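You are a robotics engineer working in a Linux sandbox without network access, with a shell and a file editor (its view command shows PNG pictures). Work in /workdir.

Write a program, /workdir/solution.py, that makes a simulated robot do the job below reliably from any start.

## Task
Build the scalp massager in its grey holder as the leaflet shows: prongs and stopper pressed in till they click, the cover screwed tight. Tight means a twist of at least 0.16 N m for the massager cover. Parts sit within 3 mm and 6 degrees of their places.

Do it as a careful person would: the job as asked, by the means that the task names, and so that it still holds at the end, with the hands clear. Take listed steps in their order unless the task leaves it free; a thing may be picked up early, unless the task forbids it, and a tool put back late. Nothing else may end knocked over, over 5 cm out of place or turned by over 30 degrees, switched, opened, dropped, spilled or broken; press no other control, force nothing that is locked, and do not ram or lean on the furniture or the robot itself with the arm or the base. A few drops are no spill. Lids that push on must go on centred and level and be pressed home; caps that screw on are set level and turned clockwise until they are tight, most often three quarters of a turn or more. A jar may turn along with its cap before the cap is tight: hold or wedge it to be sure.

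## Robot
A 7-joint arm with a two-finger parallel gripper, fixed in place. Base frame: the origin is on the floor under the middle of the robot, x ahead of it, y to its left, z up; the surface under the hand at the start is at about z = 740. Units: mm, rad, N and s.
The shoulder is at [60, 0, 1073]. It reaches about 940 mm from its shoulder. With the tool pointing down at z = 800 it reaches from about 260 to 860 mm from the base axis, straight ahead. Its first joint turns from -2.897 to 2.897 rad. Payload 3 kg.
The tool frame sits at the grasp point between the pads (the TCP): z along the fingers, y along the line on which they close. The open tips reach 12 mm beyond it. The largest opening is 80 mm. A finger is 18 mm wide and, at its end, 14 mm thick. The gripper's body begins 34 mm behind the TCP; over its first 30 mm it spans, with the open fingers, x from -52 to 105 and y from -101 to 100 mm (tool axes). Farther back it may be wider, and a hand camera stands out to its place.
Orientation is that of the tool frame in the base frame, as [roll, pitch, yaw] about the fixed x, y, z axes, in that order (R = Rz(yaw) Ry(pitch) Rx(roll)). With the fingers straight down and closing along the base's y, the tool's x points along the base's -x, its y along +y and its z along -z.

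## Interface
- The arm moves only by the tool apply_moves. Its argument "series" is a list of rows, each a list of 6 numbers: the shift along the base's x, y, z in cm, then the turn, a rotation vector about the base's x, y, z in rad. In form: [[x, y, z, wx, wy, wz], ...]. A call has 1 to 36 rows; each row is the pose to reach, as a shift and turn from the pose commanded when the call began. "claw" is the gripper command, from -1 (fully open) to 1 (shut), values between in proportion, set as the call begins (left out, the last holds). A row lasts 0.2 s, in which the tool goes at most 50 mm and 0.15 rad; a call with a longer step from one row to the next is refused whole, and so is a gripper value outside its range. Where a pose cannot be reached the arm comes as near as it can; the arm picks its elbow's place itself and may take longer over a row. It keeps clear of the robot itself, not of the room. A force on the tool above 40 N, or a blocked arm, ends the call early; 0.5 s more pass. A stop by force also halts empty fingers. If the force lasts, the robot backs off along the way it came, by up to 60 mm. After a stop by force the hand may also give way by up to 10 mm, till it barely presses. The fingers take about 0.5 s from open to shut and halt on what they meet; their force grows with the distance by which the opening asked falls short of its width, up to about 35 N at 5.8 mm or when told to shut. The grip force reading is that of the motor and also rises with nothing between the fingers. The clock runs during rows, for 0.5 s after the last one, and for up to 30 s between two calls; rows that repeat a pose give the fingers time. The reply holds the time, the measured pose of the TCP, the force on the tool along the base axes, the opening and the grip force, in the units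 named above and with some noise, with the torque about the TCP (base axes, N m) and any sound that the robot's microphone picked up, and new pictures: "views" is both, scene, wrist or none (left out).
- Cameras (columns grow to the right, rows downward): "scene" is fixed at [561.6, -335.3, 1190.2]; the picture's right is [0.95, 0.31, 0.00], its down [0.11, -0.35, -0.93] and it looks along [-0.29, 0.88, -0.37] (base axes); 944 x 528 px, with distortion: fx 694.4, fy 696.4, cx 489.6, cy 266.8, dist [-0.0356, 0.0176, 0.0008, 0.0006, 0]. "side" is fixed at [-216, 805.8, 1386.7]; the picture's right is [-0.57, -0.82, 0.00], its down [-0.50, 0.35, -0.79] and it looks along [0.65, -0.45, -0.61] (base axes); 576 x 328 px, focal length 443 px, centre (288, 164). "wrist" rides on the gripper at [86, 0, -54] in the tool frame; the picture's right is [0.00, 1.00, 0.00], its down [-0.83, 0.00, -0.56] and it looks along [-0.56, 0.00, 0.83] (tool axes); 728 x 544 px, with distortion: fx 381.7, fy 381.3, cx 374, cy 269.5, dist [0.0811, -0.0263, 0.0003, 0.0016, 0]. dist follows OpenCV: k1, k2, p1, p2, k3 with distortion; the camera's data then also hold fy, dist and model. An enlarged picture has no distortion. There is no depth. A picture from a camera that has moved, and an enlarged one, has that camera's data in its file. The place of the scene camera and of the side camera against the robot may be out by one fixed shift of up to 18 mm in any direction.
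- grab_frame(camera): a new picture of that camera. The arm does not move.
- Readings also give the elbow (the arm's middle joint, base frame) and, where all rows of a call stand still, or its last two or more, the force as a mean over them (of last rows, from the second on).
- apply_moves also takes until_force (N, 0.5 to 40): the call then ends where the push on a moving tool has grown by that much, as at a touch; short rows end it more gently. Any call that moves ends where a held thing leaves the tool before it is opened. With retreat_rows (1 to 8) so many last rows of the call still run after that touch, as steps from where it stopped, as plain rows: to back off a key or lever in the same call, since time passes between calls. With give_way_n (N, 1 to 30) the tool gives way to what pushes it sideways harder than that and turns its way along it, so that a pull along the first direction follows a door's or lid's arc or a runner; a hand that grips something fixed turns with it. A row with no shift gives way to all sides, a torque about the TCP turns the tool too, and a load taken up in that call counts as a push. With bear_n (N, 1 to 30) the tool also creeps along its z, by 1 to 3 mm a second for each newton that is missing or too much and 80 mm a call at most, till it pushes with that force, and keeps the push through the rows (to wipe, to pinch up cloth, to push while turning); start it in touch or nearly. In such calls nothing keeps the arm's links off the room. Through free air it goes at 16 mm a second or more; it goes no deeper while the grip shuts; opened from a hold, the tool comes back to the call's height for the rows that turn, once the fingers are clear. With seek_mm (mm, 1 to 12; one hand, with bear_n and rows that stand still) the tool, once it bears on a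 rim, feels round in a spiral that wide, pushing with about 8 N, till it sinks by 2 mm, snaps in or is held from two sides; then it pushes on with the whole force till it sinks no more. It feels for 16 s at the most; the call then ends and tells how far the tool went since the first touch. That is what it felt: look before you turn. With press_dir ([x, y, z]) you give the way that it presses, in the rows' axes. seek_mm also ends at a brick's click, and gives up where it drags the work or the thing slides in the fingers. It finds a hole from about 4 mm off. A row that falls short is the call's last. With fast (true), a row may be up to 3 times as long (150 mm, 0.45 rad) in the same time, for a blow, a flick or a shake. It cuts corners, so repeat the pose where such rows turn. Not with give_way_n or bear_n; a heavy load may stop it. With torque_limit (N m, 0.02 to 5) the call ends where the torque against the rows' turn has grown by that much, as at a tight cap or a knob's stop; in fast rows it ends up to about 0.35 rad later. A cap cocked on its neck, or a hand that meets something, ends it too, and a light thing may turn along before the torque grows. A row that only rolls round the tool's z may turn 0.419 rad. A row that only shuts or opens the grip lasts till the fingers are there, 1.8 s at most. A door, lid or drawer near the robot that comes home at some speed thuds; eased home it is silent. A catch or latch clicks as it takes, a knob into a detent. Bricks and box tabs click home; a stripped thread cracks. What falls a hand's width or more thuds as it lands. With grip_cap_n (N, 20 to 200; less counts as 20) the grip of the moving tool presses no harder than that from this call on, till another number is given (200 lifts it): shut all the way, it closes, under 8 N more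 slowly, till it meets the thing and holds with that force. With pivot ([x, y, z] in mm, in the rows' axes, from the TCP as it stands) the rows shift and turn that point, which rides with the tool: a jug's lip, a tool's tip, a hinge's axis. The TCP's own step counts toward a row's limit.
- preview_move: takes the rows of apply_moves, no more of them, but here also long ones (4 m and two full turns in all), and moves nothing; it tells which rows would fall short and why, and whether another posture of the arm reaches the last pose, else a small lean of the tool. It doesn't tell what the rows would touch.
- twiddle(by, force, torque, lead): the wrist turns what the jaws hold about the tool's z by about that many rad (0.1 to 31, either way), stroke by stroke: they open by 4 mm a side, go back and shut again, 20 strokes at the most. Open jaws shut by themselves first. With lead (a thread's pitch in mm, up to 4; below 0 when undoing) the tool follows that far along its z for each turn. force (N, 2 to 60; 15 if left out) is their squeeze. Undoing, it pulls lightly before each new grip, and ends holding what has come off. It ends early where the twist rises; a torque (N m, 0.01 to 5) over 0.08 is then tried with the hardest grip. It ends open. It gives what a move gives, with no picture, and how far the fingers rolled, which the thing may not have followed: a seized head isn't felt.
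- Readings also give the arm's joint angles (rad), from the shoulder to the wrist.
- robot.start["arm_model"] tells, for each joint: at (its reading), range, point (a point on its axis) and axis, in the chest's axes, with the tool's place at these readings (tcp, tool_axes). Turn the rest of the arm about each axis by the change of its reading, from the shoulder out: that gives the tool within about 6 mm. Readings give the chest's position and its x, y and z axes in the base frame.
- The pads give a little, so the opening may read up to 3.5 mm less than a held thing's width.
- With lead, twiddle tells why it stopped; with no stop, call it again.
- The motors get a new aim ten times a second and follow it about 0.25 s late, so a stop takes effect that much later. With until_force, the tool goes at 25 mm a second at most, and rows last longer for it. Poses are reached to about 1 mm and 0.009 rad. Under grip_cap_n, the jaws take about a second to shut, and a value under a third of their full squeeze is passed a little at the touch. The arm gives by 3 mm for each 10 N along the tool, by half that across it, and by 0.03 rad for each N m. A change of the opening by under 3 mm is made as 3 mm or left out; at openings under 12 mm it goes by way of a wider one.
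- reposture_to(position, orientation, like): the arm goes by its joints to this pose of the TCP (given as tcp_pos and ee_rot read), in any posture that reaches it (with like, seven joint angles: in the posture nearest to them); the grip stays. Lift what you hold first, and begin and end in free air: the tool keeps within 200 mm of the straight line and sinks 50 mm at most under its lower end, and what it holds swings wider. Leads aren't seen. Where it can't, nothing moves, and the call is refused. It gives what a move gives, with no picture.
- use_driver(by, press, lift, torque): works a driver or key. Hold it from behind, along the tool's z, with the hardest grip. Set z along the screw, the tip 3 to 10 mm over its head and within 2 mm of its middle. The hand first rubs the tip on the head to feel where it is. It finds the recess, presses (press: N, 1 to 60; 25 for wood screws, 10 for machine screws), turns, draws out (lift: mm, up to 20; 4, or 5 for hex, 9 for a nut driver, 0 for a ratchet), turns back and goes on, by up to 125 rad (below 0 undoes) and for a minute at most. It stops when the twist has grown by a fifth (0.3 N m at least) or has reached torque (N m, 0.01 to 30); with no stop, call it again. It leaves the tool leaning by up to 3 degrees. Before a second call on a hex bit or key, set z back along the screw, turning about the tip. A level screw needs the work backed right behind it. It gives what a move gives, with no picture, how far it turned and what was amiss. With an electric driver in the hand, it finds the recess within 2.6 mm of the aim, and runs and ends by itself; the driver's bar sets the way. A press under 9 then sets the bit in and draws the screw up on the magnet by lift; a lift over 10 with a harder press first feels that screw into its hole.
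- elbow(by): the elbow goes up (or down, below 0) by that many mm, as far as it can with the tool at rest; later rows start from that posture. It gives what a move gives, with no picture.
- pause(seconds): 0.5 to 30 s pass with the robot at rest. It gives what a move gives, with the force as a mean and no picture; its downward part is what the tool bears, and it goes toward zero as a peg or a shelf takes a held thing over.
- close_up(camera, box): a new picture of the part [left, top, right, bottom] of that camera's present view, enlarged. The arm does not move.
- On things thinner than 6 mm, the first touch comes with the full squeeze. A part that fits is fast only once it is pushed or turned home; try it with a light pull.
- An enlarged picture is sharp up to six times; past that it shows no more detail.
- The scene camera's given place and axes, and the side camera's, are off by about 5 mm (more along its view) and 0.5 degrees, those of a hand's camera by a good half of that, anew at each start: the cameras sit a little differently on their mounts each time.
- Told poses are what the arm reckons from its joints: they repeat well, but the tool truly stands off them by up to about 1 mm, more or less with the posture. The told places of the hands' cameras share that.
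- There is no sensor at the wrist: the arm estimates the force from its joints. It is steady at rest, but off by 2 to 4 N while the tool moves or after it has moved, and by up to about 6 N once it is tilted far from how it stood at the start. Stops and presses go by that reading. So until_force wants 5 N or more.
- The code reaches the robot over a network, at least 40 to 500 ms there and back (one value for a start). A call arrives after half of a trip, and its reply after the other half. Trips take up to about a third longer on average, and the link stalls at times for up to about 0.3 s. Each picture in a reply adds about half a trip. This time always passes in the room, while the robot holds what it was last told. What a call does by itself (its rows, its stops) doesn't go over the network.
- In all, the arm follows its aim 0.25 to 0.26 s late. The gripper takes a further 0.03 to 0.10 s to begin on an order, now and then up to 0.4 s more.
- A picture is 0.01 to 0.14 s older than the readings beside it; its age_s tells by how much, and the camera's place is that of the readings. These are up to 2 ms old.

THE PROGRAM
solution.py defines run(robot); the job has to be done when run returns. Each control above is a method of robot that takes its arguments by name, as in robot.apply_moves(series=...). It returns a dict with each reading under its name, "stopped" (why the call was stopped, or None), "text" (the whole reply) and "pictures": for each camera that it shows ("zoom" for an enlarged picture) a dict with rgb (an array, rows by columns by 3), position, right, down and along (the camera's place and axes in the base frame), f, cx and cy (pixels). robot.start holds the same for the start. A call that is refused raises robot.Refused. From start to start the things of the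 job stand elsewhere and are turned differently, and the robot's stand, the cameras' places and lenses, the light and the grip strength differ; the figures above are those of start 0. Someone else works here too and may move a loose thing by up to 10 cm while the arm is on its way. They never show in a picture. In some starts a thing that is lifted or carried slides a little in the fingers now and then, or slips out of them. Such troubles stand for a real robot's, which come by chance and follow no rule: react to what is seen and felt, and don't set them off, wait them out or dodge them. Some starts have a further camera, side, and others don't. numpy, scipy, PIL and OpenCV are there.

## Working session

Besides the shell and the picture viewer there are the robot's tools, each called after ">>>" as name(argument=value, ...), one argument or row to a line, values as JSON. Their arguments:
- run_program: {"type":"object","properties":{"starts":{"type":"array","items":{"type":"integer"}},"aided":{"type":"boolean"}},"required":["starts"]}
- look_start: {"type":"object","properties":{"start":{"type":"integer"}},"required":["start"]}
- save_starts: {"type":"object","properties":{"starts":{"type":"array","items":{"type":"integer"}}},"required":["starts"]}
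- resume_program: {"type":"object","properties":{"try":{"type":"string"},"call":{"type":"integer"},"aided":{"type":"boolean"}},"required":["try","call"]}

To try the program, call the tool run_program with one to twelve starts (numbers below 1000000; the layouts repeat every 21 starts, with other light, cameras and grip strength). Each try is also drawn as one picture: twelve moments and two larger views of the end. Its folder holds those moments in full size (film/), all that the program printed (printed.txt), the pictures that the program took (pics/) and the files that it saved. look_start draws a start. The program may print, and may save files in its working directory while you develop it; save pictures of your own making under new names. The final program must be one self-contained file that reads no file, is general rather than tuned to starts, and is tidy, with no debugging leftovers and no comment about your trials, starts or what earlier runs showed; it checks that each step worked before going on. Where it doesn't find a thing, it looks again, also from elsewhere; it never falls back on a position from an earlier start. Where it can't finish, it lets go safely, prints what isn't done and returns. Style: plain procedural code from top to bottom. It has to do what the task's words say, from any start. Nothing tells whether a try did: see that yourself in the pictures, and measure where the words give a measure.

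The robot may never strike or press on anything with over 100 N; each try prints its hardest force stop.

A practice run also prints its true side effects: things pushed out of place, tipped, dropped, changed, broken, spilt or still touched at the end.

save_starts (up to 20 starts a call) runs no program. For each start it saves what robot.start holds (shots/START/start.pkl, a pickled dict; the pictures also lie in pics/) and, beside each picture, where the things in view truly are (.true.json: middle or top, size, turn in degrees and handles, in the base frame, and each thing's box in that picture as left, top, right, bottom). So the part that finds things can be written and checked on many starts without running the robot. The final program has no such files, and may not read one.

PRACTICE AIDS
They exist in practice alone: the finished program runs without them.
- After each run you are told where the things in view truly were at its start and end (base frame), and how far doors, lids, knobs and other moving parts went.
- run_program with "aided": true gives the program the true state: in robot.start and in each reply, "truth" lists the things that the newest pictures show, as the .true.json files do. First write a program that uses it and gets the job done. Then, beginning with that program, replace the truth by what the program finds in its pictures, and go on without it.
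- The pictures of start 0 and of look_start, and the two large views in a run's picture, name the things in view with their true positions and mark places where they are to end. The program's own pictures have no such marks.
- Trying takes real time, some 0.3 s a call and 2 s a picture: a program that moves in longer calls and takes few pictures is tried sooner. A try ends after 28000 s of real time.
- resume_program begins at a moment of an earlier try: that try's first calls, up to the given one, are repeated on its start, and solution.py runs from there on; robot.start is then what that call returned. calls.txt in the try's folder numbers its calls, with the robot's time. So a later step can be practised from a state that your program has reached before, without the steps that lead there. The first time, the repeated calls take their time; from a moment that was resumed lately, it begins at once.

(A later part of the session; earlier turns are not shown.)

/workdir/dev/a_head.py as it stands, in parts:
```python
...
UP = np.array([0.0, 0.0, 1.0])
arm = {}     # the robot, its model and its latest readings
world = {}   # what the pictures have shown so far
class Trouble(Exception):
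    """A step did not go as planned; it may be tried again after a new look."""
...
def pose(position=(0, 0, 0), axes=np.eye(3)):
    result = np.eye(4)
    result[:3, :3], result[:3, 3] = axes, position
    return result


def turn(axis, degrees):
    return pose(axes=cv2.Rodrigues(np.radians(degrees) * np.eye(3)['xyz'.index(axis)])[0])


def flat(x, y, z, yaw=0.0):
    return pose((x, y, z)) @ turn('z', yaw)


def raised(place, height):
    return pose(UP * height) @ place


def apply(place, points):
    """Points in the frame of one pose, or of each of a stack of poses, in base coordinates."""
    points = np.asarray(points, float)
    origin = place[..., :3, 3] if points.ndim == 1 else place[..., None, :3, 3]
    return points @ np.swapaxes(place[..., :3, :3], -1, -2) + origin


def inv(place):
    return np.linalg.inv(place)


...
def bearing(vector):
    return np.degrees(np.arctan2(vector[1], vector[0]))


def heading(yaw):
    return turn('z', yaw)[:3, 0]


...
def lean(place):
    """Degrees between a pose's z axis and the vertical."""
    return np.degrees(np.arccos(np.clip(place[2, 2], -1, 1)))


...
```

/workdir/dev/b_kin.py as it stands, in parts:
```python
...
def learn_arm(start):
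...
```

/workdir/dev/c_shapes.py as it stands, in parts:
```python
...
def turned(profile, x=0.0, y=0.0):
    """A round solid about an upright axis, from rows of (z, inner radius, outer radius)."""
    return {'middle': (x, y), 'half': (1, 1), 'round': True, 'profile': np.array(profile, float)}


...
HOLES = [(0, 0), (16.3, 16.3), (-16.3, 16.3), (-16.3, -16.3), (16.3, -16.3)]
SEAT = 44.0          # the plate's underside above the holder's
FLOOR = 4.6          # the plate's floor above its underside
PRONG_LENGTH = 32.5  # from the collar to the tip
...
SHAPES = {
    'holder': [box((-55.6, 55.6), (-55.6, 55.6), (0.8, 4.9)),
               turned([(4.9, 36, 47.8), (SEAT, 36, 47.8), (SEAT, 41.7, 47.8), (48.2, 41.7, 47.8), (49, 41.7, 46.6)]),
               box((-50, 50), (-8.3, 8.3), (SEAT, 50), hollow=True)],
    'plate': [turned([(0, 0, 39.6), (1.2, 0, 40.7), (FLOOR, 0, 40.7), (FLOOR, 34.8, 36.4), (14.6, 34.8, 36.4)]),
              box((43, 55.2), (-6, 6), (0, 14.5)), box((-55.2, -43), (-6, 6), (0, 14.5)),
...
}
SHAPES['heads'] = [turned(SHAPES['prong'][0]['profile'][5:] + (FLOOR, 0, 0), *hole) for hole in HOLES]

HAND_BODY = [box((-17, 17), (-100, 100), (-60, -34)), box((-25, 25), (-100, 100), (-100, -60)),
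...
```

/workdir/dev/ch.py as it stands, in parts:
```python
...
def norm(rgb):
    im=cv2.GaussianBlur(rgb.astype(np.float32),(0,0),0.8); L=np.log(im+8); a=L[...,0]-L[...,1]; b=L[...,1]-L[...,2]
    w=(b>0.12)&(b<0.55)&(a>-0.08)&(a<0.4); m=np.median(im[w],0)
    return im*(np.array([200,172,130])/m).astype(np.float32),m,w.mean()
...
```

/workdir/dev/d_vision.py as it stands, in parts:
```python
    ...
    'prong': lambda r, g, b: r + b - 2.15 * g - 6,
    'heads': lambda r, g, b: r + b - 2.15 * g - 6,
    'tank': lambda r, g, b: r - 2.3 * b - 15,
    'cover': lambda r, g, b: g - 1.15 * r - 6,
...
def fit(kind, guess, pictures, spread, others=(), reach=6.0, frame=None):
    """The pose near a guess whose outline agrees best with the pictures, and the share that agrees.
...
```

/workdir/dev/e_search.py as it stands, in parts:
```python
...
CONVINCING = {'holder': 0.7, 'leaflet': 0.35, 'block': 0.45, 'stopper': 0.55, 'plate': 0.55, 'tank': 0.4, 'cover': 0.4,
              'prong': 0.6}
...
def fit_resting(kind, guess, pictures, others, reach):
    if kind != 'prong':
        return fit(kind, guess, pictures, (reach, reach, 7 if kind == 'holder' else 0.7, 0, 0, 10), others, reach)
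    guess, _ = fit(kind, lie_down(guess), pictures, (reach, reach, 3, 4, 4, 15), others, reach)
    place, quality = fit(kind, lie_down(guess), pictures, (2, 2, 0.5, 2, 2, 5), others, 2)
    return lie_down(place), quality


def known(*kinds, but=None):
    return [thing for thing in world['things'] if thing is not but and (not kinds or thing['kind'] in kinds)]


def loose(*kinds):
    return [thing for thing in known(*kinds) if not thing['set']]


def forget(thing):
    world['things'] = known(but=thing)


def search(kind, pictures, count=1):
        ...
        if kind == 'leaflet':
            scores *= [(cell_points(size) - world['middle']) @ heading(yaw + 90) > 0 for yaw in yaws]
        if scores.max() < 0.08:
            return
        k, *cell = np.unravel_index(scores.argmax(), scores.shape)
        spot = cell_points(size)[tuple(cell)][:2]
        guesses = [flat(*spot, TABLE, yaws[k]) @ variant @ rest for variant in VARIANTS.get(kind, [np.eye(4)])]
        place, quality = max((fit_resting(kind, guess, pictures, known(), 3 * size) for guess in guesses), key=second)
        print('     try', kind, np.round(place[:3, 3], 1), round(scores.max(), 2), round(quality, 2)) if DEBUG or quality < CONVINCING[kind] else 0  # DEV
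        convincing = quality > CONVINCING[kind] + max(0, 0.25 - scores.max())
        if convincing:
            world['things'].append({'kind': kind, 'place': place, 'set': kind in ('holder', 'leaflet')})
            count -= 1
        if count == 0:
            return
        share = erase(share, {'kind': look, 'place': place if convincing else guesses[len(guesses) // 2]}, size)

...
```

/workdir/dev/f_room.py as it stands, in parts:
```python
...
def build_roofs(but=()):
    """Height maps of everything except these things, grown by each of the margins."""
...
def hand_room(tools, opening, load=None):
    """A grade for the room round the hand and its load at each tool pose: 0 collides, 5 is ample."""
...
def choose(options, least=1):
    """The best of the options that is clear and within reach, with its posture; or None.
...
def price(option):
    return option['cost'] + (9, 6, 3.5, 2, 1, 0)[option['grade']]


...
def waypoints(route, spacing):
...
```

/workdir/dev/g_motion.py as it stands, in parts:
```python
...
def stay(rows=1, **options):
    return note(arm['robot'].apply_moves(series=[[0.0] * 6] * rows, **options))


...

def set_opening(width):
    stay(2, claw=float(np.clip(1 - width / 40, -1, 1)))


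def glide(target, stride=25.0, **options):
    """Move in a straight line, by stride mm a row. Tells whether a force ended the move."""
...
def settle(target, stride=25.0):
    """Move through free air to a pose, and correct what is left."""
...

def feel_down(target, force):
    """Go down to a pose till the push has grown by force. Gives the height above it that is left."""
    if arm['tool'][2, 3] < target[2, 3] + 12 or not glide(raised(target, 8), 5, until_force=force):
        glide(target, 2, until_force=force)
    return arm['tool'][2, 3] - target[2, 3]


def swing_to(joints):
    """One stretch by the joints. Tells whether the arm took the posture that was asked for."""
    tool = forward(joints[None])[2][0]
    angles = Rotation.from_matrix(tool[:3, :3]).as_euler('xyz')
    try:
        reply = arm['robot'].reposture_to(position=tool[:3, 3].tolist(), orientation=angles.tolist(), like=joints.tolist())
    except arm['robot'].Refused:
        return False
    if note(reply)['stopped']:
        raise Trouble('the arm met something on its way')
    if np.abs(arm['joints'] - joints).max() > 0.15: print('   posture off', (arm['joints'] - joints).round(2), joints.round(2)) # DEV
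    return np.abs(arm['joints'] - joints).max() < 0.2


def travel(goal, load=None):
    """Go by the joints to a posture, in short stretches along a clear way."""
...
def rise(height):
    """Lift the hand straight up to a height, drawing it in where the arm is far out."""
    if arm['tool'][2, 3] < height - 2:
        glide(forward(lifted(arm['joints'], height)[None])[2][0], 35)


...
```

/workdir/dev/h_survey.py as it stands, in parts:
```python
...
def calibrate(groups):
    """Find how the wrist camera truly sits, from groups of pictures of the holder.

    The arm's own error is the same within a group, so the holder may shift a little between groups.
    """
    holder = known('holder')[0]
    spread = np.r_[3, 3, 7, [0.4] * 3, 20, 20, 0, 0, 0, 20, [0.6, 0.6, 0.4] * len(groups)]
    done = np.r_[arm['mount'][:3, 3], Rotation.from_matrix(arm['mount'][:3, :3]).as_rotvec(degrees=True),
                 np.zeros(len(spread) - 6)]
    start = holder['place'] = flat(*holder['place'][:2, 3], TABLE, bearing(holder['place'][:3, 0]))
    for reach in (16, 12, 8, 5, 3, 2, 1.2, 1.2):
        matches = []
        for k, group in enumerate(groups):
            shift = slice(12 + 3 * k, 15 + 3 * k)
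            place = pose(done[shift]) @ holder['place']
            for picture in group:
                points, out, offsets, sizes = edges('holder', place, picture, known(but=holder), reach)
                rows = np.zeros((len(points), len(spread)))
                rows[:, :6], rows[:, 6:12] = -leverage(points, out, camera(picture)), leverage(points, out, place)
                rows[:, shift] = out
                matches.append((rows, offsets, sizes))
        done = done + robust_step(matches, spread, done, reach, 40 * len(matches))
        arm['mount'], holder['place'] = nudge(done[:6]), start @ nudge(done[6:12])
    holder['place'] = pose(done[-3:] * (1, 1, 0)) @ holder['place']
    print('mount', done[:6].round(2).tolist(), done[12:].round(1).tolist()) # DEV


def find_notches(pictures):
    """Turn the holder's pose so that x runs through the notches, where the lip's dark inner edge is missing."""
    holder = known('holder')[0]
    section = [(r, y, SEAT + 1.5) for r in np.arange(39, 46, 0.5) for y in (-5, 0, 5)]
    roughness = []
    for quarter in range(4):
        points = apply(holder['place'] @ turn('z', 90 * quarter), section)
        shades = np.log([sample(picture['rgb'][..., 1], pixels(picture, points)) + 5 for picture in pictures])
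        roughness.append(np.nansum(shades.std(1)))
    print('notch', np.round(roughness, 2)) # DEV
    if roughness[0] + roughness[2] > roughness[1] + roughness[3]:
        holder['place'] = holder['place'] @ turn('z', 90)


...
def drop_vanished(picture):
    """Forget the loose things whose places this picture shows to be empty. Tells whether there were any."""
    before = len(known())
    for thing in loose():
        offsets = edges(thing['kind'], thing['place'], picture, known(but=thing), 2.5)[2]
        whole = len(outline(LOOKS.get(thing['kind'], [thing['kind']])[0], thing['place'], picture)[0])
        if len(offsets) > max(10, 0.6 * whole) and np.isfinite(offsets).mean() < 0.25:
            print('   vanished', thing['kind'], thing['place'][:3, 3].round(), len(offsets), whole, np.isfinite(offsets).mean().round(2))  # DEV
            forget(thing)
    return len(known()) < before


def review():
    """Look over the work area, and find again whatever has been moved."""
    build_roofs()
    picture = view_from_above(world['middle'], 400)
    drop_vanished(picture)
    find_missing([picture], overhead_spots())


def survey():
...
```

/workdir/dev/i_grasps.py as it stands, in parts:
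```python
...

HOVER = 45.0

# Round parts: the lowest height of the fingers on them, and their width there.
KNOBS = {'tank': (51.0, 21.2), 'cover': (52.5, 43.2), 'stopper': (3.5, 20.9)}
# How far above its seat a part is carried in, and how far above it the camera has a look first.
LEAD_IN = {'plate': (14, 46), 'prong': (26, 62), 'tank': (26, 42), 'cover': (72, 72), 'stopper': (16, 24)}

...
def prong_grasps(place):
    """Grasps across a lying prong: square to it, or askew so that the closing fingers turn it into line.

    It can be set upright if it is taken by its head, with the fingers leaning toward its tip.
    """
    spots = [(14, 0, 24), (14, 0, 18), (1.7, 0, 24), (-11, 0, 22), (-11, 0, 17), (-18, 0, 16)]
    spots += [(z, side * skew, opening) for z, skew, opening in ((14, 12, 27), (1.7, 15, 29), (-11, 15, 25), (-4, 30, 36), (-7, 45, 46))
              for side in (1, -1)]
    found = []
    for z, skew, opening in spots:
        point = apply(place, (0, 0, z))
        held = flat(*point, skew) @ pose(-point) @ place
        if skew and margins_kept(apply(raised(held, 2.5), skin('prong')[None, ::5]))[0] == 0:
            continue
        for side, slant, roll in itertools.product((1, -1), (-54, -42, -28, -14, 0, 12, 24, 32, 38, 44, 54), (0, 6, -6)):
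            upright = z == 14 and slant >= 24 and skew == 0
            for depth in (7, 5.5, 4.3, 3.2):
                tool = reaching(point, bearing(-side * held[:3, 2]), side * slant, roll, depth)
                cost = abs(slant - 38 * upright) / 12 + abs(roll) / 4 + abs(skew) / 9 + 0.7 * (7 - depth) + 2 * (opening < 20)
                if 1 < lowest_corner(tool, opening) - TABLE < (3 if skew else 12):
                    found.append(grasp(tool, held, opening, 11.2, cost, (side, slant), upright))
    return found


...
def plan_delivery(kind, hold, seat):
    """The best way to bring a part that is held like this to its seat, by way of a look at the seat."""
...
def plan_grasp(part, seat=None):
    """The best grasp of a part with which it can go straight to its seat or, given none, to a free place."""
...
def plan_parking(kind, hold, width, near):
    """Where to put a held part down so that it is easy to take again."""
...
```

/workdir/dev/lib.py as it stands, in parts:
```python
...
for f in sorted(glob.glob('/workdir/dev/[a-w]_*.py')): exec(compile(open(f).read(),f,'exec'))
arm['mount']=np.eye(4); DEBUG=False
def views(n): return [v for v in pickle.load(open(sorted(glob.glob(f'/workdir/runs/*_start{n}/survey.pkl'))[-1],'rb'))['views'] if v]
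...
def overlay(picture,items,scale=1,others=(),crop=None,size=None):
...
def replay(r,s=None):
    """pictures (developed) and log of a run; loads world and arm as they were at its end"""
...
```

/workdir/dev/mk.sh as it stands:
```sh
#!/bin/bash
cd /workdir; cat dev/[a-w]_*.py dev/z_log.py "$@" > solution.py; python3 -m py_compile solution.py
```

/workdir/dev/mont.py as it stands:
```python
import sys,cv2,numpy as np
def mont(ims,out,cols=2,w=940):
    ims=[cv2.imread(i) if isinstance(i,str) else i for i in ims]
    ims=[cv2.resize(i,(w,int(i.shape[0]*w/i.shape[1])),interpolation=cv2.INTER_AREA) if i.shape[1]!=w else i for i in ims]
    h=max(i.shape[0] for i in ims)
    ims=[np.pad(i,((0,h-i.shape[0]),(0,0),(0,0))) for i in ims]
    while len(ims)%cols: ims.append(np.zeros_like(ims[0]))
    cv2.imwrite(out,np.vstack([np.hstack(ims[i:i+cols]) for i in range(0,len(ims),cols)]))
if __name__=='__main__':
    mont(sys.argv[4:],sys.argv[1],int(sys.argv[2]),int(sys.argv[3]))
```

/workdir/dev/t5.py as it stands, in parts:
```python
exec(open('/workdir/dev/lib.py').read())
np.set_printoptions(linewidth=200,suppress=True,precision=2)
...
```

```bash
cd /workdir; sed -i "s/print('     try'/dbg('     try'/; " dev/e_search.py; sed -i "s/: print('   posture off'/: dbg('   posture off'/" dev/g_motion.py; sed -i "s/print('mount'/dbg('mount'/; s/print('notch'/dbg('notch'/; s/print('   vanished'/dbg('   vanished'/" dev/h_survey.py
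python3 - <<'E'
import re
p='/workdir/dev/c_shapes.py'; s=open(p).read()
s=s.replace("""SHAPES['heads'] = [turned(SHAPES['prong'][0]['profile'][5:] + (FLOOR, 0, 0), *hole) for hole in HOLES]
""","""SHAPES['head'] = [turned(SHAPES['prong'][0]['profile'][5:])]
SHAPES['heads'] = [turned(SHAPES['head'][0]['profile'] + (FLOOR, 0, 0), *hole) for hole in HOLES]
""")
open(p,'w').write(s)
p='/workdir/dev/d_vision.py'; s=open(p).read()
s=s.replace("""    'heads': lambda r, g, b: r + b - 2.15 * g - 6,
""","""    'head': lambda r, g, b: r + b - 2.15 * g - 6,
    'heads': lambda r, g, b: r + b - 2.15 * g - 6,
""")
open(p,'w').write(s)
p='/workdir/dev/g_motion.py'; s=open(p).read()
old=s[s.index("def feel_down"):s.index("def swing_to")]
new='''def feel_down(target, force, beyond=0.0):
    """Go down to a pose, or so far beyond it, till the push has grown by force. Gives the height left."""
    if arm['tool'][2, 3] < target[2, 3] + 12 or not glide(raised(target, 8), 5, until_force=force):
        glide(raised(target, -beyond), 2, until_force=force)
    return arm['tool'][2, 3] - target[2, 3]


'''
s=s.replace(old,new)
open(p,'w').write(s)
p='/workdir/dev/lib.py'; s=open(p).read()
s=s.replace("arm['mount']=np.eye(4); DEBUG=False","arm['mount']=np.eye(4); DEBUG=False; dbg=print\ndef show(p): return f'{np.round(p[:3,3],1).tolist()} lean {lean(p):.1f} yaw {bearing(p[:3,0]):.1f}'")
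open(p,'w').write(s)
E
cat > dev/j_handling.py <<'E'


# ---------------------------------------------------------------- taking and putting down

def grip_is(width):
    return -3.5 < arm['opening'] - width < 3.0


def line_up(part, plan):
    """Bring the open hand over a part, and correct the planned grasp by a close look."""
    kind = part['kind']
    set_opening(plan['opening'])
    build_roofs()
    travel(plan['joints'])
    picture = look()
    place, quality = fit_resting(kind, part['place'], [picture], known(but=part), 6)
    dbg('  hover', kind, show(part['place']), '->', show(place), round(quality, 2))  # DEV
    if quality < CONVINCING[kind]:
        forget(part)
        raise Trouble(f'the {kind} is no longer where it was')
    shift, part['place'] = place @ inv(part['place']), place
    route = [shift @ tool for tool in plan['route']]
    build_roofs(but=[part])
    if drop_vanished(picture) or hand_room(waypoints(route, 6), plan['opening']).min() == 0:
        raise Trouble(f'the way to the {kind} is not as planned')
    return route


def take(part, plan):
    """Grasp a part, see how it sits in the hand, and lift it."""
    kind = part['kind']
    over, tool = line_up(part, plan)
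    settle(over)
    settle(raised(tool, 30), 8)
    left = feel_down(tool, 8)
    if left > 2.5:
        raise Trouble(f'the fingers met something beside the {kind}')
    set_opening(0)
    dbg('  grip', arm['opening'], 'left', round(left, 1), 'off', np.round(apply(inv(tool), arm['tool'][:3, 3]), 1))  # DEV
    forget(part)
    if not grip_is(plan['width']):
        set_opening(plan['opening'])
        raise Trouble(f'the {kind} is not between the fingers')
    place, quality = fit(kind, tool @ plan['hold'], [look()], (1.5, 1.5, 0.4, 2, 2, 3), known(), 3)
    dbg('  held', show(tool @ plan['hold']), '->', show(place), round(quality, 2))  # DEV
    arm['load'] = {'kind': kind, 'hold': inv(arm['tool']) @ place, 'width': arm['opening']}
    glide(raised(arm['tool'], HOVER), 8)
    check_grip()


def check_grip():
    load = arm['load']
    if not grip_is(load['width']):
        raise Trouble(f"the {load['kind']} has slipped")


def check_hold(picture):
    """See whether the part in the hand has slid, and allow for that."""
    check_grip()
    load = arm['load']
    frame = pose(axes=arm['tool'][:3, :3], position=arm['tool'][:3, 3])
    place, quality = fit(load['kind'], arm['tool'] @ load['hold'], [picture], (1.5, 0.3, 1.5, 0.5, 4, 0.5), (), 5, frame)
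    dbg('  in hand', show(arm['tool'] @ load['hold']), '->', show(place), round(quality, 2))  # DEV
    load['hold'] = inv(arm['tool']) @ place


def held():
    return {'kind': arm['load']['kind'], 'place': arm['tool'] @ arm['load']['hold'], 'set': False}


def let_go(opening):
    """Open the hand and lift it off. Gives the part that it held."""
    part = held()
    set_opening(opening)
    arm['load'] = None
    world['things'].append(part)
    glide(raised(arm['tool'], HOVER), 10)
    return part


def park():
    """Put the part in the hand down on a free place."""
    load = arm['load']
    build_roofs()
    plan = plan_parking(load['kind'], load['hold'], load['width'], arm['tool'][:3, 3])
    if plan is None:
        raise Trouble(f"there is no free place for the {load['kind']}")
    travel(plan['joints'], load)
    check_grip()
    over, tool = plan['route']
    settle(over)
    left = feel_down(tool, 6, 2)
    dbg('  parked', show(plan['place']), 'left', round(left, 1))  # DEV
    if left > 6:
        raise Trouble('the place that seemed free is not')
    part = let_go(plan['opening'])
    part['place'] = flat(*(part['place'] - plan['place'])[:2, 3], 0) @ plan['place']


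def move_aside(part):
    """Move a part to a free place, if it can be taken at all."""
    plan = plan_grasp(part)
    if plan is None:
        return False
    dbg('move aside', part['kind'], show(part['place']), plan['family'], plan['grade'], plan['opening'])  # DEV
    take(part, plan)
    park()
    return True


def fetch(kind, seat):
    """Take a loose part of this kind in such a way that it can go to its seat."""
    for _ in range(4):
        review()
        plans = [(part, plan_grasp(part, seat)) for part in loose(kind)]
        plans = [(part, plan) for part, plan in plans if plan]
        if plans:
            part, plan = min(plans, key=lambda pair: price(pair[1]))
            dbg('fetch', kind, show(part['place']), plan['family'], plan['grade'], plan['opening'])  # DEV
            return take(part, plan)
        if not any(map(move_aside, loose(kind))):
            break
    raise Trouble(f'the {kind} cannot be taken where it lies')


def carry_to(seat):
    """Carry the load to where the camera sees its seat. Gives the picture and the load's turn on the seat."""
    load = arm['load']
    build_roofs(but=known('tank') * (load['kind'] == 'cover'))
    plan = plan_delivery(load['kind'], load['hold'], seat)
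    if plan is None:
        raise Trouble(f"the {load['kind']} cannot be brought to its place as it is held")
    build_roofs()
    travel(plan['joints'], load)
    stay()
    picture = look()
    check_hold(picture)
    return picture, turn('z', plan['yaw'])


def ring_of(radius, count=6):
    return [radius * heading(360 * k / count) for k in range(count)]


def lower_into(seat, asides, beyond=4.0):
    """Lower the load into its seat; where it catches, try again a little to the side."""
    kind = arm['load']['kind']
    above, peek = LEAD_IN[kind]
    tool = seat @ inv(arm['load']['hold'])
    settle(raised(tool, peek))
    for aside in [np.zeros(3)] + asides:
        aim = pose(aside) @ tool
        settle(raised(aim, above), 10)
        left = feel_down(aim, 6, beyond)
        dbg('  lowered', kind, np.round(aside, 1), 'left', round(left, 1))  # DEV
        check_grip()
        if left < 2.2:
            return
        glide(raised(arm['tool'], above - left), 8)
    raise Trouble(f'the {kind} does not go into its place')


def press_home(top, heard):
    """Press on a point with shut fingers, harder each time, till a click has followed the sounds heard so far."""
    for force in (14, 22, 30, 34):
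        if len(arm['sounds']) > heard:
            break
        tool = pose(top + 12.3 * UP, arm['tool'][:3, :3])
        settle(raised(tool, 8), 12)
        left = feel_down(tool, force, 25)
        dbg('  pressed', force, 'left', round(left, 1), arm['sounds'][heard:])  # DEV
    glide(raised(arm['tool'], 30), 10)
    return len(arm['sounds']) > heard
E
cat > dev/k_job.py <<'E'


# ---------------------------------------------------------------- the steps of the leaflet

def built(kind):
    return [thing for thing in known(kind) if thing['set']][0]


def upright(place):
    return flat(*place[:3, 3], bearing(place[:3, 0]))


def refit(thing, picture, look_for=None, spread=(1.5, 1.5, 0.3, 0, 0, 1)):
    """Correct the place of a built-in thing by a close picture."""
    others = known(but=thing) + ([held()] if arm['load'] else [])
    if look_for == 'heads':
        others = [other for other in others if other['kind'] != 'prong']
    place, quality = fit(look_for or thing['kind'], thing['place'], [picture], spread, others, 4)
    dbg('  refit', look_for or thing['kind'], show(thing['place']), '->', show(place), round(quality, 2))  # DEV
    thing['place'] = place
    return quality


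def hover_over(point, opening, tilts=(0,)):
    """Bring the upright hand to where it can go straight down to a point, and take a picture."""
    options = [{'route': [raised(tool, HOVER), raised(tool, 3)], 'opening': opening, 'cost': 0}
               for tool in (hand_down(point, yaw) for yaw in range(0, 360, 15))]
    build_roofs()
    plan = choose(options)
    if plan is None:
        raise Trouble('the hand cannot get over the holder')
    set_opening(opening)
    travel(plan['joints'])
    return look()


def clear_holder():
    """Prongs that lie in the holder or close to it are out of reach once the plate is in."""
    while True:
        review()
        near = [prong for prong in loose('prong') if np.linalg.norm((prong['place'][:3, 3] - world['middle'])[:2]) < 85]
        if not any(map(move_aside, near)):
            return


def place_plate():
    holder = built('holder')
    fetch('plate', raised(holder['place'], SEAT))
    picture, spin = carry_to(raised(holder['place'], SEAT))
    refit(holder, picture)
    lower_into(raised(holder['place'], SEAT) @ spin, ring_of(1.8))
    plate = let_go(RELEASE['plate'])
    picture = hover_over(apply(holder['place'], (0, 0, SEAT + 35)), 30)
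    refit(plate, picture, spread=(2, 2, 1, 3, 3, 3))
    plate['place'] = upright(plate['place'])
    plate['set'] = True


def place_prong(hole):
    plate = built('plate')
    entered = pose((*hole, FLOOR + PRONG_LENGTH - 12))
    fetch('prong', plate['place'] @ entered)
    picture, spin = carry_to(plate['place'] @ entered)
    refit(plate, picture)
    along = heading(bearing(arm['tool'][:3, 0]))
    lower_into(plate['place'] @ entered @ spin, [step * along for step in (3, -3, 6, -6)], 0)
    prong = let_go(RELEASE['prong'])
    prong['place'] = plate['place'] @ pose((*hole, FLOOR))
    prong['set'] = True
    heard = len(arm['sounds'])
    picture = hover_over(apply(prong['place'], (0, 0, 29)), 0)
    refit(plate, picture)
    refit(prong, picture, 'head', (1, 1, 3, 1, 1, 0))
    press_home(apply(prong['place'], (0, 0, 16.6)), heard)


def place_tank():
    plate = built('plate')
    fetch('tank', raised(plate['place'], 5))
    picture, spin = carry_to(raised(plate['place'], 5))
    refit(plate, picture, 'heads')
    lower_into(raised(plate['place'], 5) @ spin, ring_of(1.6))
    tank = let_go(RELEASE['tank'])
    tank['set'] = True


def place_cover():
    plate, tank = built('plate'), built('tank')
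    seat = raised(plate['place'], 11.5)
    fetch('cover', seat)
    picture, spin = carry_to(seat)
    refit(tank, picture)
    seat[:2, 3] = (tank['place'][:2, 3] + plate['place'][:2, 3]) / 2
    lower_into(seat @ spin, ring_of(1.5))
    cover = let_go(RELEASE['cover'])
    cover['set'] = True


def screw_cover():
    cover = built('cover')
    knob = apply(cover['place'], (0, 0, 64.5))
    picture = hover_over(knob + 15 * UP, 56)
    refit(cover, picture, spread=(1.5, 1.5, 2, 1, 1, 0))
    tool = pose(apply(cover['place'], (0, 0, 64.5)), arm['tool'][:3, :3])
    settle(raised(tool, 25))
    feel_down(tool, 8)
    for _ in range(6):
        reply = note(arm['robot'].twiddle(by=6.3, force=30, torque=0.25, lead=3))
        dbg('  twiddle', reply['stopped'], reply['fingers rolled'], arm['tool'][:3, 3], arm['joints'][6], arm['sounds'][-2:])  # DEV
        if reply['stopped']:
            break
    set_opening(RELEASE['cover'])
    glide(raised(arm['tool'], HOVER), 10)
    refit(cover, look(), spread=(1.5, 1.5, 5, 1, 1, 0))


def place_stopper():
    tank = built('tank')
    fetch('stopper', raised(tank['place'], 73))
    picture, spin = carry_to(raised(tank['place'], 73))
    refit(tank, picture)
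    heard = len(arm['sounds'])
    lower_into(raised(tank['place'], 73) @ spin, ring_of(1.2))
    stopper = let_go(RELEASE['stopper'])
    stopper['set'] = True
    picture = hover_over(apply(stopper['place'], (0, 0, 26)), 0)
    refit(stopper, picture, spread=(1, 1, 3, 1, 1, 0))
    press_home(apply(stopper['place'], (0, 0, 13.9)), heard)


def run(robot):
    arm.update(robot=robot, sounds=[], mount=np.eye(4), gain=1.0, load=None)
    world['things'] = []
    learn_arm(robot.start)
    note(robot.start)
    survey()
    clear_holder()
    place_plate()
    for hole in HOLES:
        place_prong(hole)
    place_tank()
    place_cover()
    screw_cover()
    place_stopper()
    rise(1000)
E
cat > dev/z_log.py <<'E'


# ---- development only
import pickle, time, traceback
DEBUG = False
LOG = []
CALLS = [0]
def show(p): return f'{np.round(p[:3,3],1).tolist()} lean {lean(p):.1f} yaw {bearing(p[:3,0]):.1f}'
def dbg(*a):
    with open('trace.txt', 'a') as f: print(f'[{CALLS[0]-1} p{len(LOG)-1}]', *a, file=f)
_note = note
def note(reply):
    CALLS[0] += 1
    n = len(arm['sounds']); r = _note(reply)
    if arm['sounds'][n:]: dbg('   SOUND', arm['sounds'][n:])
    if reply.get('stopped') and 'asked' not in reply['stopped']: dbg('   STOP', reply['stopped'][:70], np.round(reply['ft_force']), 'op', reply['opening'])
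    arm['truth'] = reply.get('truth') or arm.get('truth')
    return r
_look = look
def look():
    p = _look()
    LOG.append(dict(tool=arm['tool'], opening=arm['opening'], joints=arm['joints'], mount=arm['mount'].copy(), by=[f.name for f in traceback.extract_stack()[-4:-1]],
                    things=[dict(t) for t in world['things']], load=arm.get('load') and dict(arm['load']), truth=arm.get('truth'), call=CALLS[0]-1))
    return p
def save_log():
    pickle.dump(dict(log=LOG, world={k: v for k, v in world.items() if k != 'roofs'}, arm={k: v for k, v in arm.items() if k != 'robot'}), open('state.pkl', 'wb'))
_run = run
def run(robot):
    t = time.process_time()
    try: _run(robot)
    except Exception: dbg(traceback.format_exc()); print(traceback.format_exc()[-300:])
    finally: save_log()
    print('cpu', round(time.process_time() - t), len(LOG), 'pics', CALLS[0], 'calls', len(arm['sounds']), 'sounds')
E
dev/mk.sh
```

```text
(no output)
```

>>> run_program(
  starts=[7],
  aided=true,
)

```text
start 7: the program ran to its end; ended at 175 s after 107 calls; force stops 0; side effects: ap prong is still touched; picture: runs/019_start7/film.png
truly, at the start (base frame, mm): prong plate middle [126.0, 473.0, 747.0], turned 17.0 degrees; oil tank middle [253.0, 584.0, 776.0], turned -177.0 degrees; roller prong middle [395.0, 618.0, 746.0], turned 11.0 degrees; roller prong middle [487.0, 477.0, 746.0], turned 18.0 degrees; roller prong middle [325.0, 628.0, 746.0], turned -20.0 degrees; roller prong middle [554.0, 318.0, 746.0], turned -55.0 degrees; roller prong middle [561.0, 454.0, 746.0], turned 3.0 degrees; massager cover middle [538.0, 582.0, 774.0], turned -117.0 degrees; filler stopper middle [525.0, 365.0, 783.0], turned 180.0 degrees; address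 label middle [-25.0, 463.0, 815.0], turned 0.0 degrees; label feeder middle [-25.0, 506.0, 777.0], turned 0.0 degrees; massager leaflet middle [348.0, 768.0, 873.0], turned 2.0 degrees; prong block middle [440.0, 365.0, 760.0], turned 0.0 degrees; balm tin middle [-45.0, 355.0, 750.0], turned 0.0 degrees; pink mailer right inner wall middle [-137.0, 439.0, 741.0], turned to 0.0 degrees (shut 90.0, open 0.0)
truly, at the end (base frame, mm): prong plate middle [380.0, 510.0, 791.0], turned 179.0 degrees; oil tank middle [253.0, 584.0, 776.0], turned -177.0 degrees; roller prong middle [395.0, 618.0, 746.0], turned 11.0 degrees; roller prong middle [487.0, 477.0, 746.0], turned 18.0 degrees; roller prong middle [396.0, 492.0, 861.0], turned -31.0 degrees; roller prong middle [554.0, 318.0, 746.0], turned -55.0 degrees; roller prong middle [561.0, 454.0, 746.0], turned 3.0 degrees; massager cover middle [538.0, 582.0, 774.0], turned -117.0 degrees; filler stopper middle [525.0, 365.0, 783.0], turned 180.0 degrees; prong block middle [440.0, 365.0, 760.0], turned 0.0 degrees; massager leaflet middle [348.0, 768.0, 873.0], turned 2.0 degrees; address label middle [-25.0, 463.0, 815.0], turned 0.0 degrees; label feeder middle [-25.0, 506.0, 777.0], turned 0.0 degrees
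truly, parts that move: pink mailer right inner wall turns from 90 (shut) to 0 (open) degrees: 0 at the start, 0 to 0 on the way, 0 at the end; pink mailer right wall top turns from 90 (shut) to 0 (open) degrees: 0 at the start, 0 to 0 on the way, 0 at the end
.py", line 1308, in carry_to
    check_hold(picture)
    ~~~~~~~~~~^^^^^^^^^
  File "solution.py", line 1230, in check_hold
    check_grip()
    ~~~~~~~~~~^^
  File "solution.py", line 1225, in check_grip
    raise Trouble(f"the {load['kind']} has slipped")
<run_path>.Trouble: the prong has slipped

cpu 32 23 pics 108 calls 0 sounds
```

```bash
cd /workdir; cat runs/019_start7/trace.txt | cut -c1-200; tail -5 runs/019_start7/calls.txt; ls runs/019_start7/pics | tail -6
```

```text
[8 p2] mount [-1.34, -2.64, 4.68, -0.02, -0.12, -0.04] [-0.0, -0.0, 0.0]
[17 p6]      try leaflet [378.2 810.9 740.1] 0.46 0.06
[26 p9] mount [-1.64, -3.66, 4.44, -0.17, -0.1, 0.03] [-0.0, -0.1, -0.1, 0.0, 0.1, 0.1]
[26 p9] notch [0.17 0.52 0.22 0.89]
[30 p11] fetch plate [124.8, 473.0, 740.4] lean 0.0 yaw 17.1 (0, 0) 5 28
[34 p12]   hover plate [124.8, 473.0, 740.4] lean 0.0 yaw 17.1 -> [125.4, 473.0, 739.9] lean 0.0 yaw 16.9 0.93
[43 p12]   grip 11.5 left -0.6 off [-0.1 -0.5  0.7]
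[44 p13]   held [125.4, 473.0, 739.9] lean 0.0 yaw 16.9 -> [125.2, 472.9, 740.1] lean 0.4 yaw 16.4 0.84
[49 p14]   in hand [324.5, 509.4, 830.1] lean 0.1 yaw 179.8 -> [323.0, 510.1, 828.1] lean 2.2 yaw -179.8 0.92
[49 p14]   refit holder [379.4, 510.3, 740.0] lean 0.0 yaw -0.0 -> [379.6, 510.5, 740.1] lean 0.0 yaw -1.0 0.06
[56 p14]   lowered plate [0. 0. 0.] left 0.5
[61 p15]   refit plate [380.0, 510.8, 784.6] lean 0.3 yaw 179.1 -> [379.6, 510.7, 784.2] lean 0.5 yaw 179.0 0.93
[63 p16] move aside prong [323.9, 635.5, 747.0] lean 83.1 yaw 95.2 (1, 0) 2 24
[67 p17]   hover prong [323.9, 635.5, 747.0] lean 83.1 yaw 95.2 -> [324.1, 635.7, 747.0] lean 83.1 yaw 95.3 0.92
[74 p17]   grip 12.9 left -0.8 off [ 0.7 -0.1  0.2]
[75 p18]   held [324.1, 635.7, 747.0] lean 83.1 yaw 95.3 -> [323.7, 636.4, 747.3] lean 87.0 yaw 99.2 0.88
[84 p18]   parked [242.9, 467.5, 746.9] lean 83.0 yaw -120.0 left 0.0
[88 p19] fetch prong [242.8, 467.1, 746.9] lean 83.0 yaw -120.0 (1, 24) 5 24
[91 p20]   hover prong [242.8, 467.1, 746.9] lean 83.0 yaw -120.0 -> [242.5, 469.7, 747.0] lean 83.1 yaw -120.1 0.96
[100 p20]   grip 12.9 left 0.1 off [ 0.2 -0.4 -0.1]
[101 p21]   held [242.5, 469.7, 747.0] lean 83.1 yaw -120.1 -> [241.2, 469.8, 746.5] lean 86.2 yaw -119.6 1.0
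[107 p22] Traceback (most recent call last):
  File "solution.py", line 1519, in run
    try: _run(robot)
         ~~~~^^^^^^^
  File "solution.py", line 1484, in run
    place_prong(hole)
    ~~~~~~~~~~~^^^^^^
  File "solution.py", line 1407, in place_prong
    picture, spin = carry_to(plate['place'] @ entered)
                    ~~~~~~~~^^^^^^^^^^^^^^^^^^^^^^^^^^
  File "solution.py", line 1308, in carry_to
    check_hold(picture)
    ~~~~~~~~~~^^^^^^^^^
  File "solution.py", line 1230, in check_hold
    check_grip()
    ~~~~~~~~~~^^
  File "solution.py", line 1225, in check_grip
    raise Trouble(f"the {load['kind']} has slipped")
<run_path>.Trouble: the prong has slipped

103 169.2 s reposture_to
104 171.0 s reposture_to
105 172.8 s reposture_to
106 173.6 s apply_moves
107 174.4 s apply_moves
112_wrist.json
112_wrist.png
123_wrist.json
123_wrist.png
130_wrist.json
130_wrist.png
```

View /workdir/runs/019_start7/film.png

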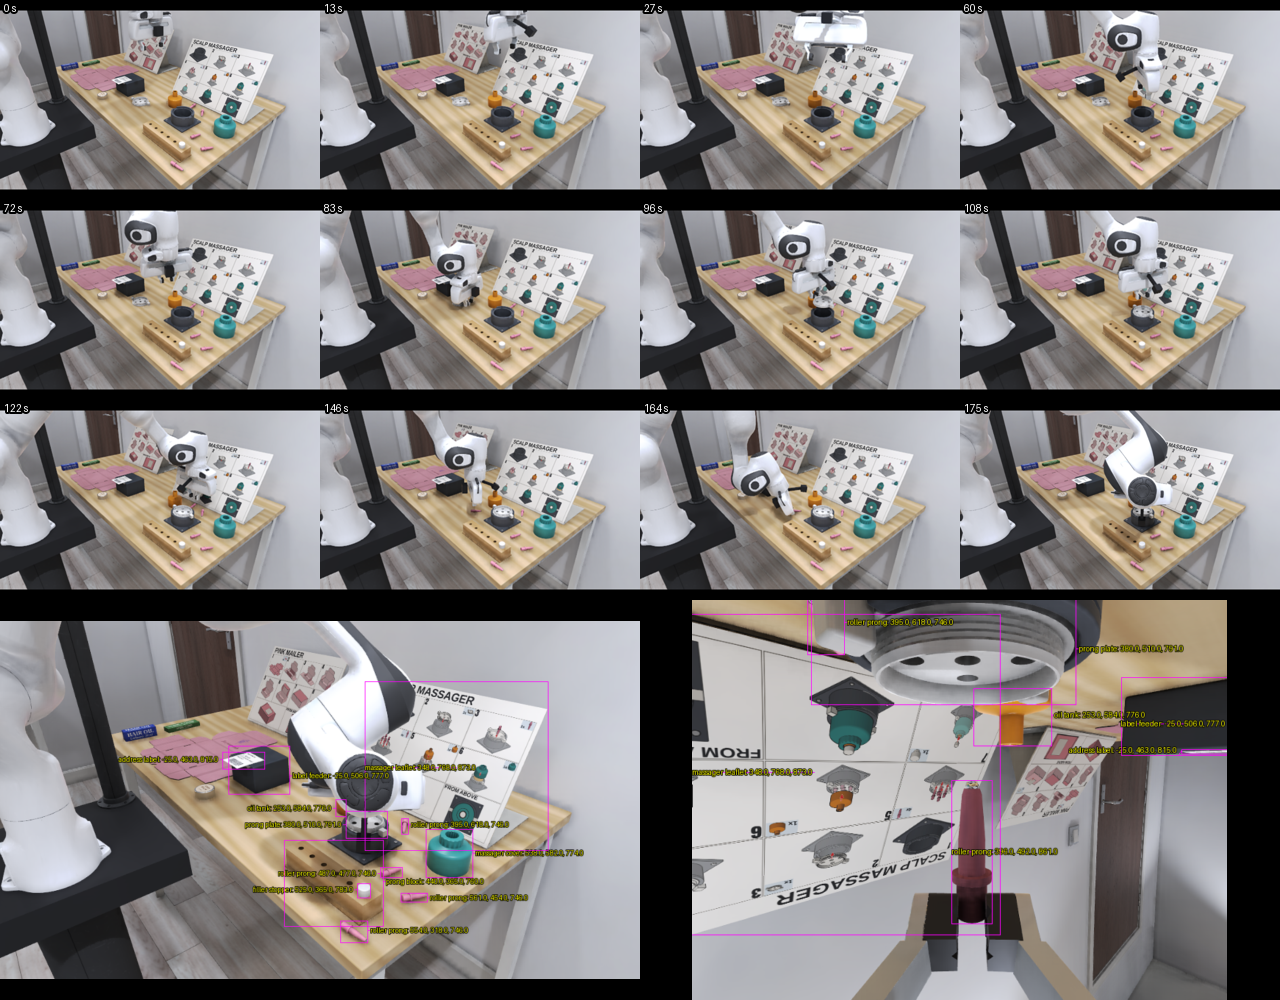

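```bash
cd /workdir; cat > /tmp/a.py <<'E'
exec(open('/workdir/dev/lib.py').read())
P=replay(19)
for i,p in enumerate(P[11:],11):
    l=p['log']; print(i,l['by'],l['opening'],show(l['tool']), [ (t['centre'],t['tilt']) for t in (l['truth'] or []) if t['name']=='roller prong' and np.linalg.norm(np.array(t['centre'])-l['tool'][:3,3])<45] if isinstance(l['truth'],list) else type(l['truth']))
ims=[]
for i in (13,14,18,21,22):
    p=P[i]; l=p['log']
    items=[(t['kind'],t['place']) for t in l['things'] if t['kind'] in('holder','plate')]
    if l['load']: items.append((l['load']['kind'],l['tool']@l['load']['hold']))
    ims.append(overlay(p,items))
cv2.imwrite('/tmp/o.png',np.vstack([np.hstack(ims[:2]),np.hstack(ims[3:5])]))
E
python3 /tmp/a.py
```

```text
11 ['fetch', 'review', 'view_from_above'] 79.9 [402.2, 474.3, 1047.1] lean 145.9 yaw 117.7 []
12 ['fetch', 'take', 'line_up'] 28.1 [175.1, 488.3, 804.7] lean 179.8 yaw -162.8 []
13 ['place_plate', 'fetch', 'take'] 11.5 [175.9, 487.8, 758.7] lean 179.8 yaw -163.0 []
14 ['run', 'place_plate', 'carry_to'] 11.5 [271.6, 509.6, 848.3] lean 179.8 yaw 0.4 []
15 ['run', 'place_plate', 'hover_over'] 29.6 [379.5, 510.2, 864.4] lean 179.8 yaw -14.9 []
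16 ['fetch', 'review', 'view_from_above'] 29.6 [341.7, 511.8, 1047.6] lean 146.0 yaw -2.1 []
17 ['move_aside', 'take', 'line_up'] 23.7 [323.8, 636.8, 798.9] lean 179.8 yaw -84.7 []
18 ['fetch', 'move_aside', 'take'] 12.9 [324.0, 636.8, 753.5] lean 179.7 yaw -84.7 [([325.0, 627.0, 746.0], 83)]
19 ['fetch', 'review', 'view_from_above'] 25.2 [360.9, 475.7, 1046.9] lean 145.9 yaw 57.5 []
20 ['fetch', 'take', 'line_up'] 25.2 [235.4, 455.0, 800.9] lean 155.9 yaw 59.9 []
21 ['place_prong', 'fetch', 'take'] 12.9 [235.2, 458.0, 756.5] lean 155.9 yaw 59.6 [([246.0, 477.0, 746.0], 83)]
22 ['run', 'place_prong', 'carry_to'] 9.2 [406.0, 481.9, 885.5] lean 117.8 yaw -46.0 [([396.0, 492.0, 861.0], 2)]
```

View /tmp/o.png

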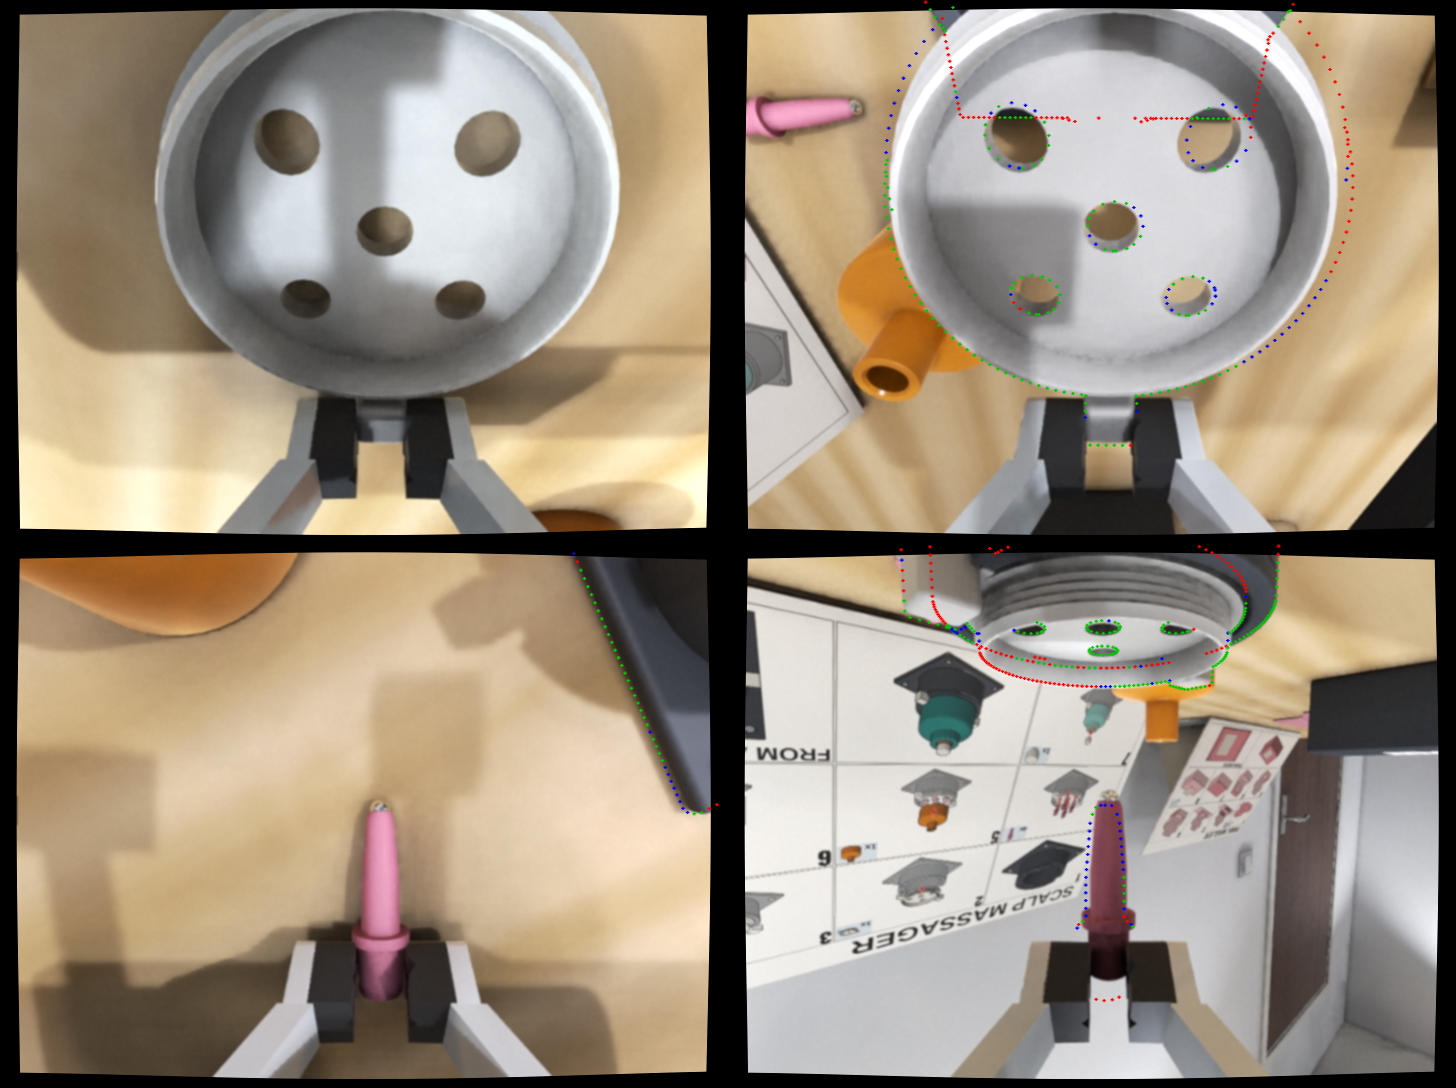

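```bash
cd /workdir; python3 - <<'E'
def sub(p,*pairs):
    p='/workdir/dev/'+p; s=open(p).read()
    for a,b in zip(pairs[::2],pairs[1::2]):
        assert s.count(a)==1,(p,a,s.count(a))
        s=s.replace(a,b)
    open(p,'w').write(s)
open('/workdir/dev/ed.py','w').write('''def sub(p,*pairs):
    p='/workdir/dev/'+p; s=open(p).read()
    for a,b in zip(pairs[::2],pairs[1::2]):
        assert s.count(a)==1,(p,a,s.count(a))
        s=s.replace(a,b)
    open(p,'w').write(s)
''')
sub('i_grasps.py',
"It can be set upright if it is taken by its head, with","It can be set upright if it is taken by its collar, with",
"spots = [(14, 0, 24), (14, 0, 18), (1.7, 0, 24), (-11, 0, 22), (-11, 0, 17), (-18, 0, 16)]","spots = [(COLLAR, 0, 25), (COLLAR, 0, 20), (15.5, 0, 23), (15.5, 0, 17), (-11, 0, 22), (-11, 0, 17), (-18, 0, 16)]",
"((14, 12, 27), (1.7, 15, 29),","((15.5, 12, 27), (COLLAR, 15, 29),",
"""            upright = z == 14 and slant >= 24 and skew == 0
            for depth in (7, 5.5, 4.3, 3.2):
""","""            for depth in (7, 5.5, 4.3, 3.2):
                upright = z == COLLAR and slant >= 24 and skew == 0 and depth > 4
""",
"cost = abs(slant - 38 * upright) / 12 + abs(roll) / 4 + abs(skew) / 9 + 0.7 * (7 - depth) + 2 * (opening < 20)",
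"cost = (abs(slant - 38) / 6 if upright else abs(slant) / 12) + abs(roll) / 4 + abs(skew) / 9\n                cost += 0.7 * (7 - depth) + 2 * (opening < 21) + (z != COLLAR)",
"HOVER = 45.0\n","HOVER = 45.0\nCOLLAR = 2.5   # where the fingers take a prong by its collar, along its axis\n",
"'prong': (26, 62)","'prong': (20, 58)")
sub('g_motion.py',"""def set_opening(width):
    stay(2, claw=float(np.clip(1 - width / 40, -1, 1)))
""","""def set_opening(width):
    \"\"\"The gripper skips small changes, so these go by way of a wider opening.\"\"\"
    for step in (8, 0) if 0.7 < abs(width - arm['opening']) < 4 < width else (0,):
        stay(2, claw=float(np.clip(1 - (width + step) / 40, -1, 1)))
""")
sub('j_handling.py',"""    place, quality = fit(kind, tool @ plan['hold'], [look()], (1.5, 1.5, 0.4, 2, 2, 3), known(), 3)
""","""    place, quality = fit(kind, tool @ plan['hold'], [look()], (1.5, 1.5, 0.1, 0, 0, 3), known(), 3)
""",
"""    if not grip_is(load['width']):
        raise""","""    if arm['opening'] < load['width'] - 6:
        raise""",
"""    frame = pose(axes=arm['tool'][:3, :3], position=arm['tool'][:3, 3])
    place, quality = fit(load['kind'], arm['tool'] @ load['hold'], [picture], (1.5, 0.3, 1.5, 0.5, 4, 0.5), (), 5, frame)
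""","""    place = arm['tool'] @ load['hold']
    if load['kind'] == 'prong':
        frame, spread = flat(*place[:3, 3], bearing(arm['tool'][:3, 0])), (0, 0.3, 2, 2, 0, 0)
    else:
        frame, spread = arm['tool'] @ pose((0, 0, 6)), (1.5, 0.3, 1.5, 0.5, 4, 0.5)
    place, quality = fit(load['kind'], place, [picture], spread, (), 5, frame)
""")
sub('k_job.py',"""    thing['place'] = place
    return quality""","""    if quality > 0.35:
        thing['place'] = place
    return quality""",
"PRONG_LENGTH - 12","PRONG_LENGTH - 9")
E
dev/mk.sh
```

```text
(no output)
```

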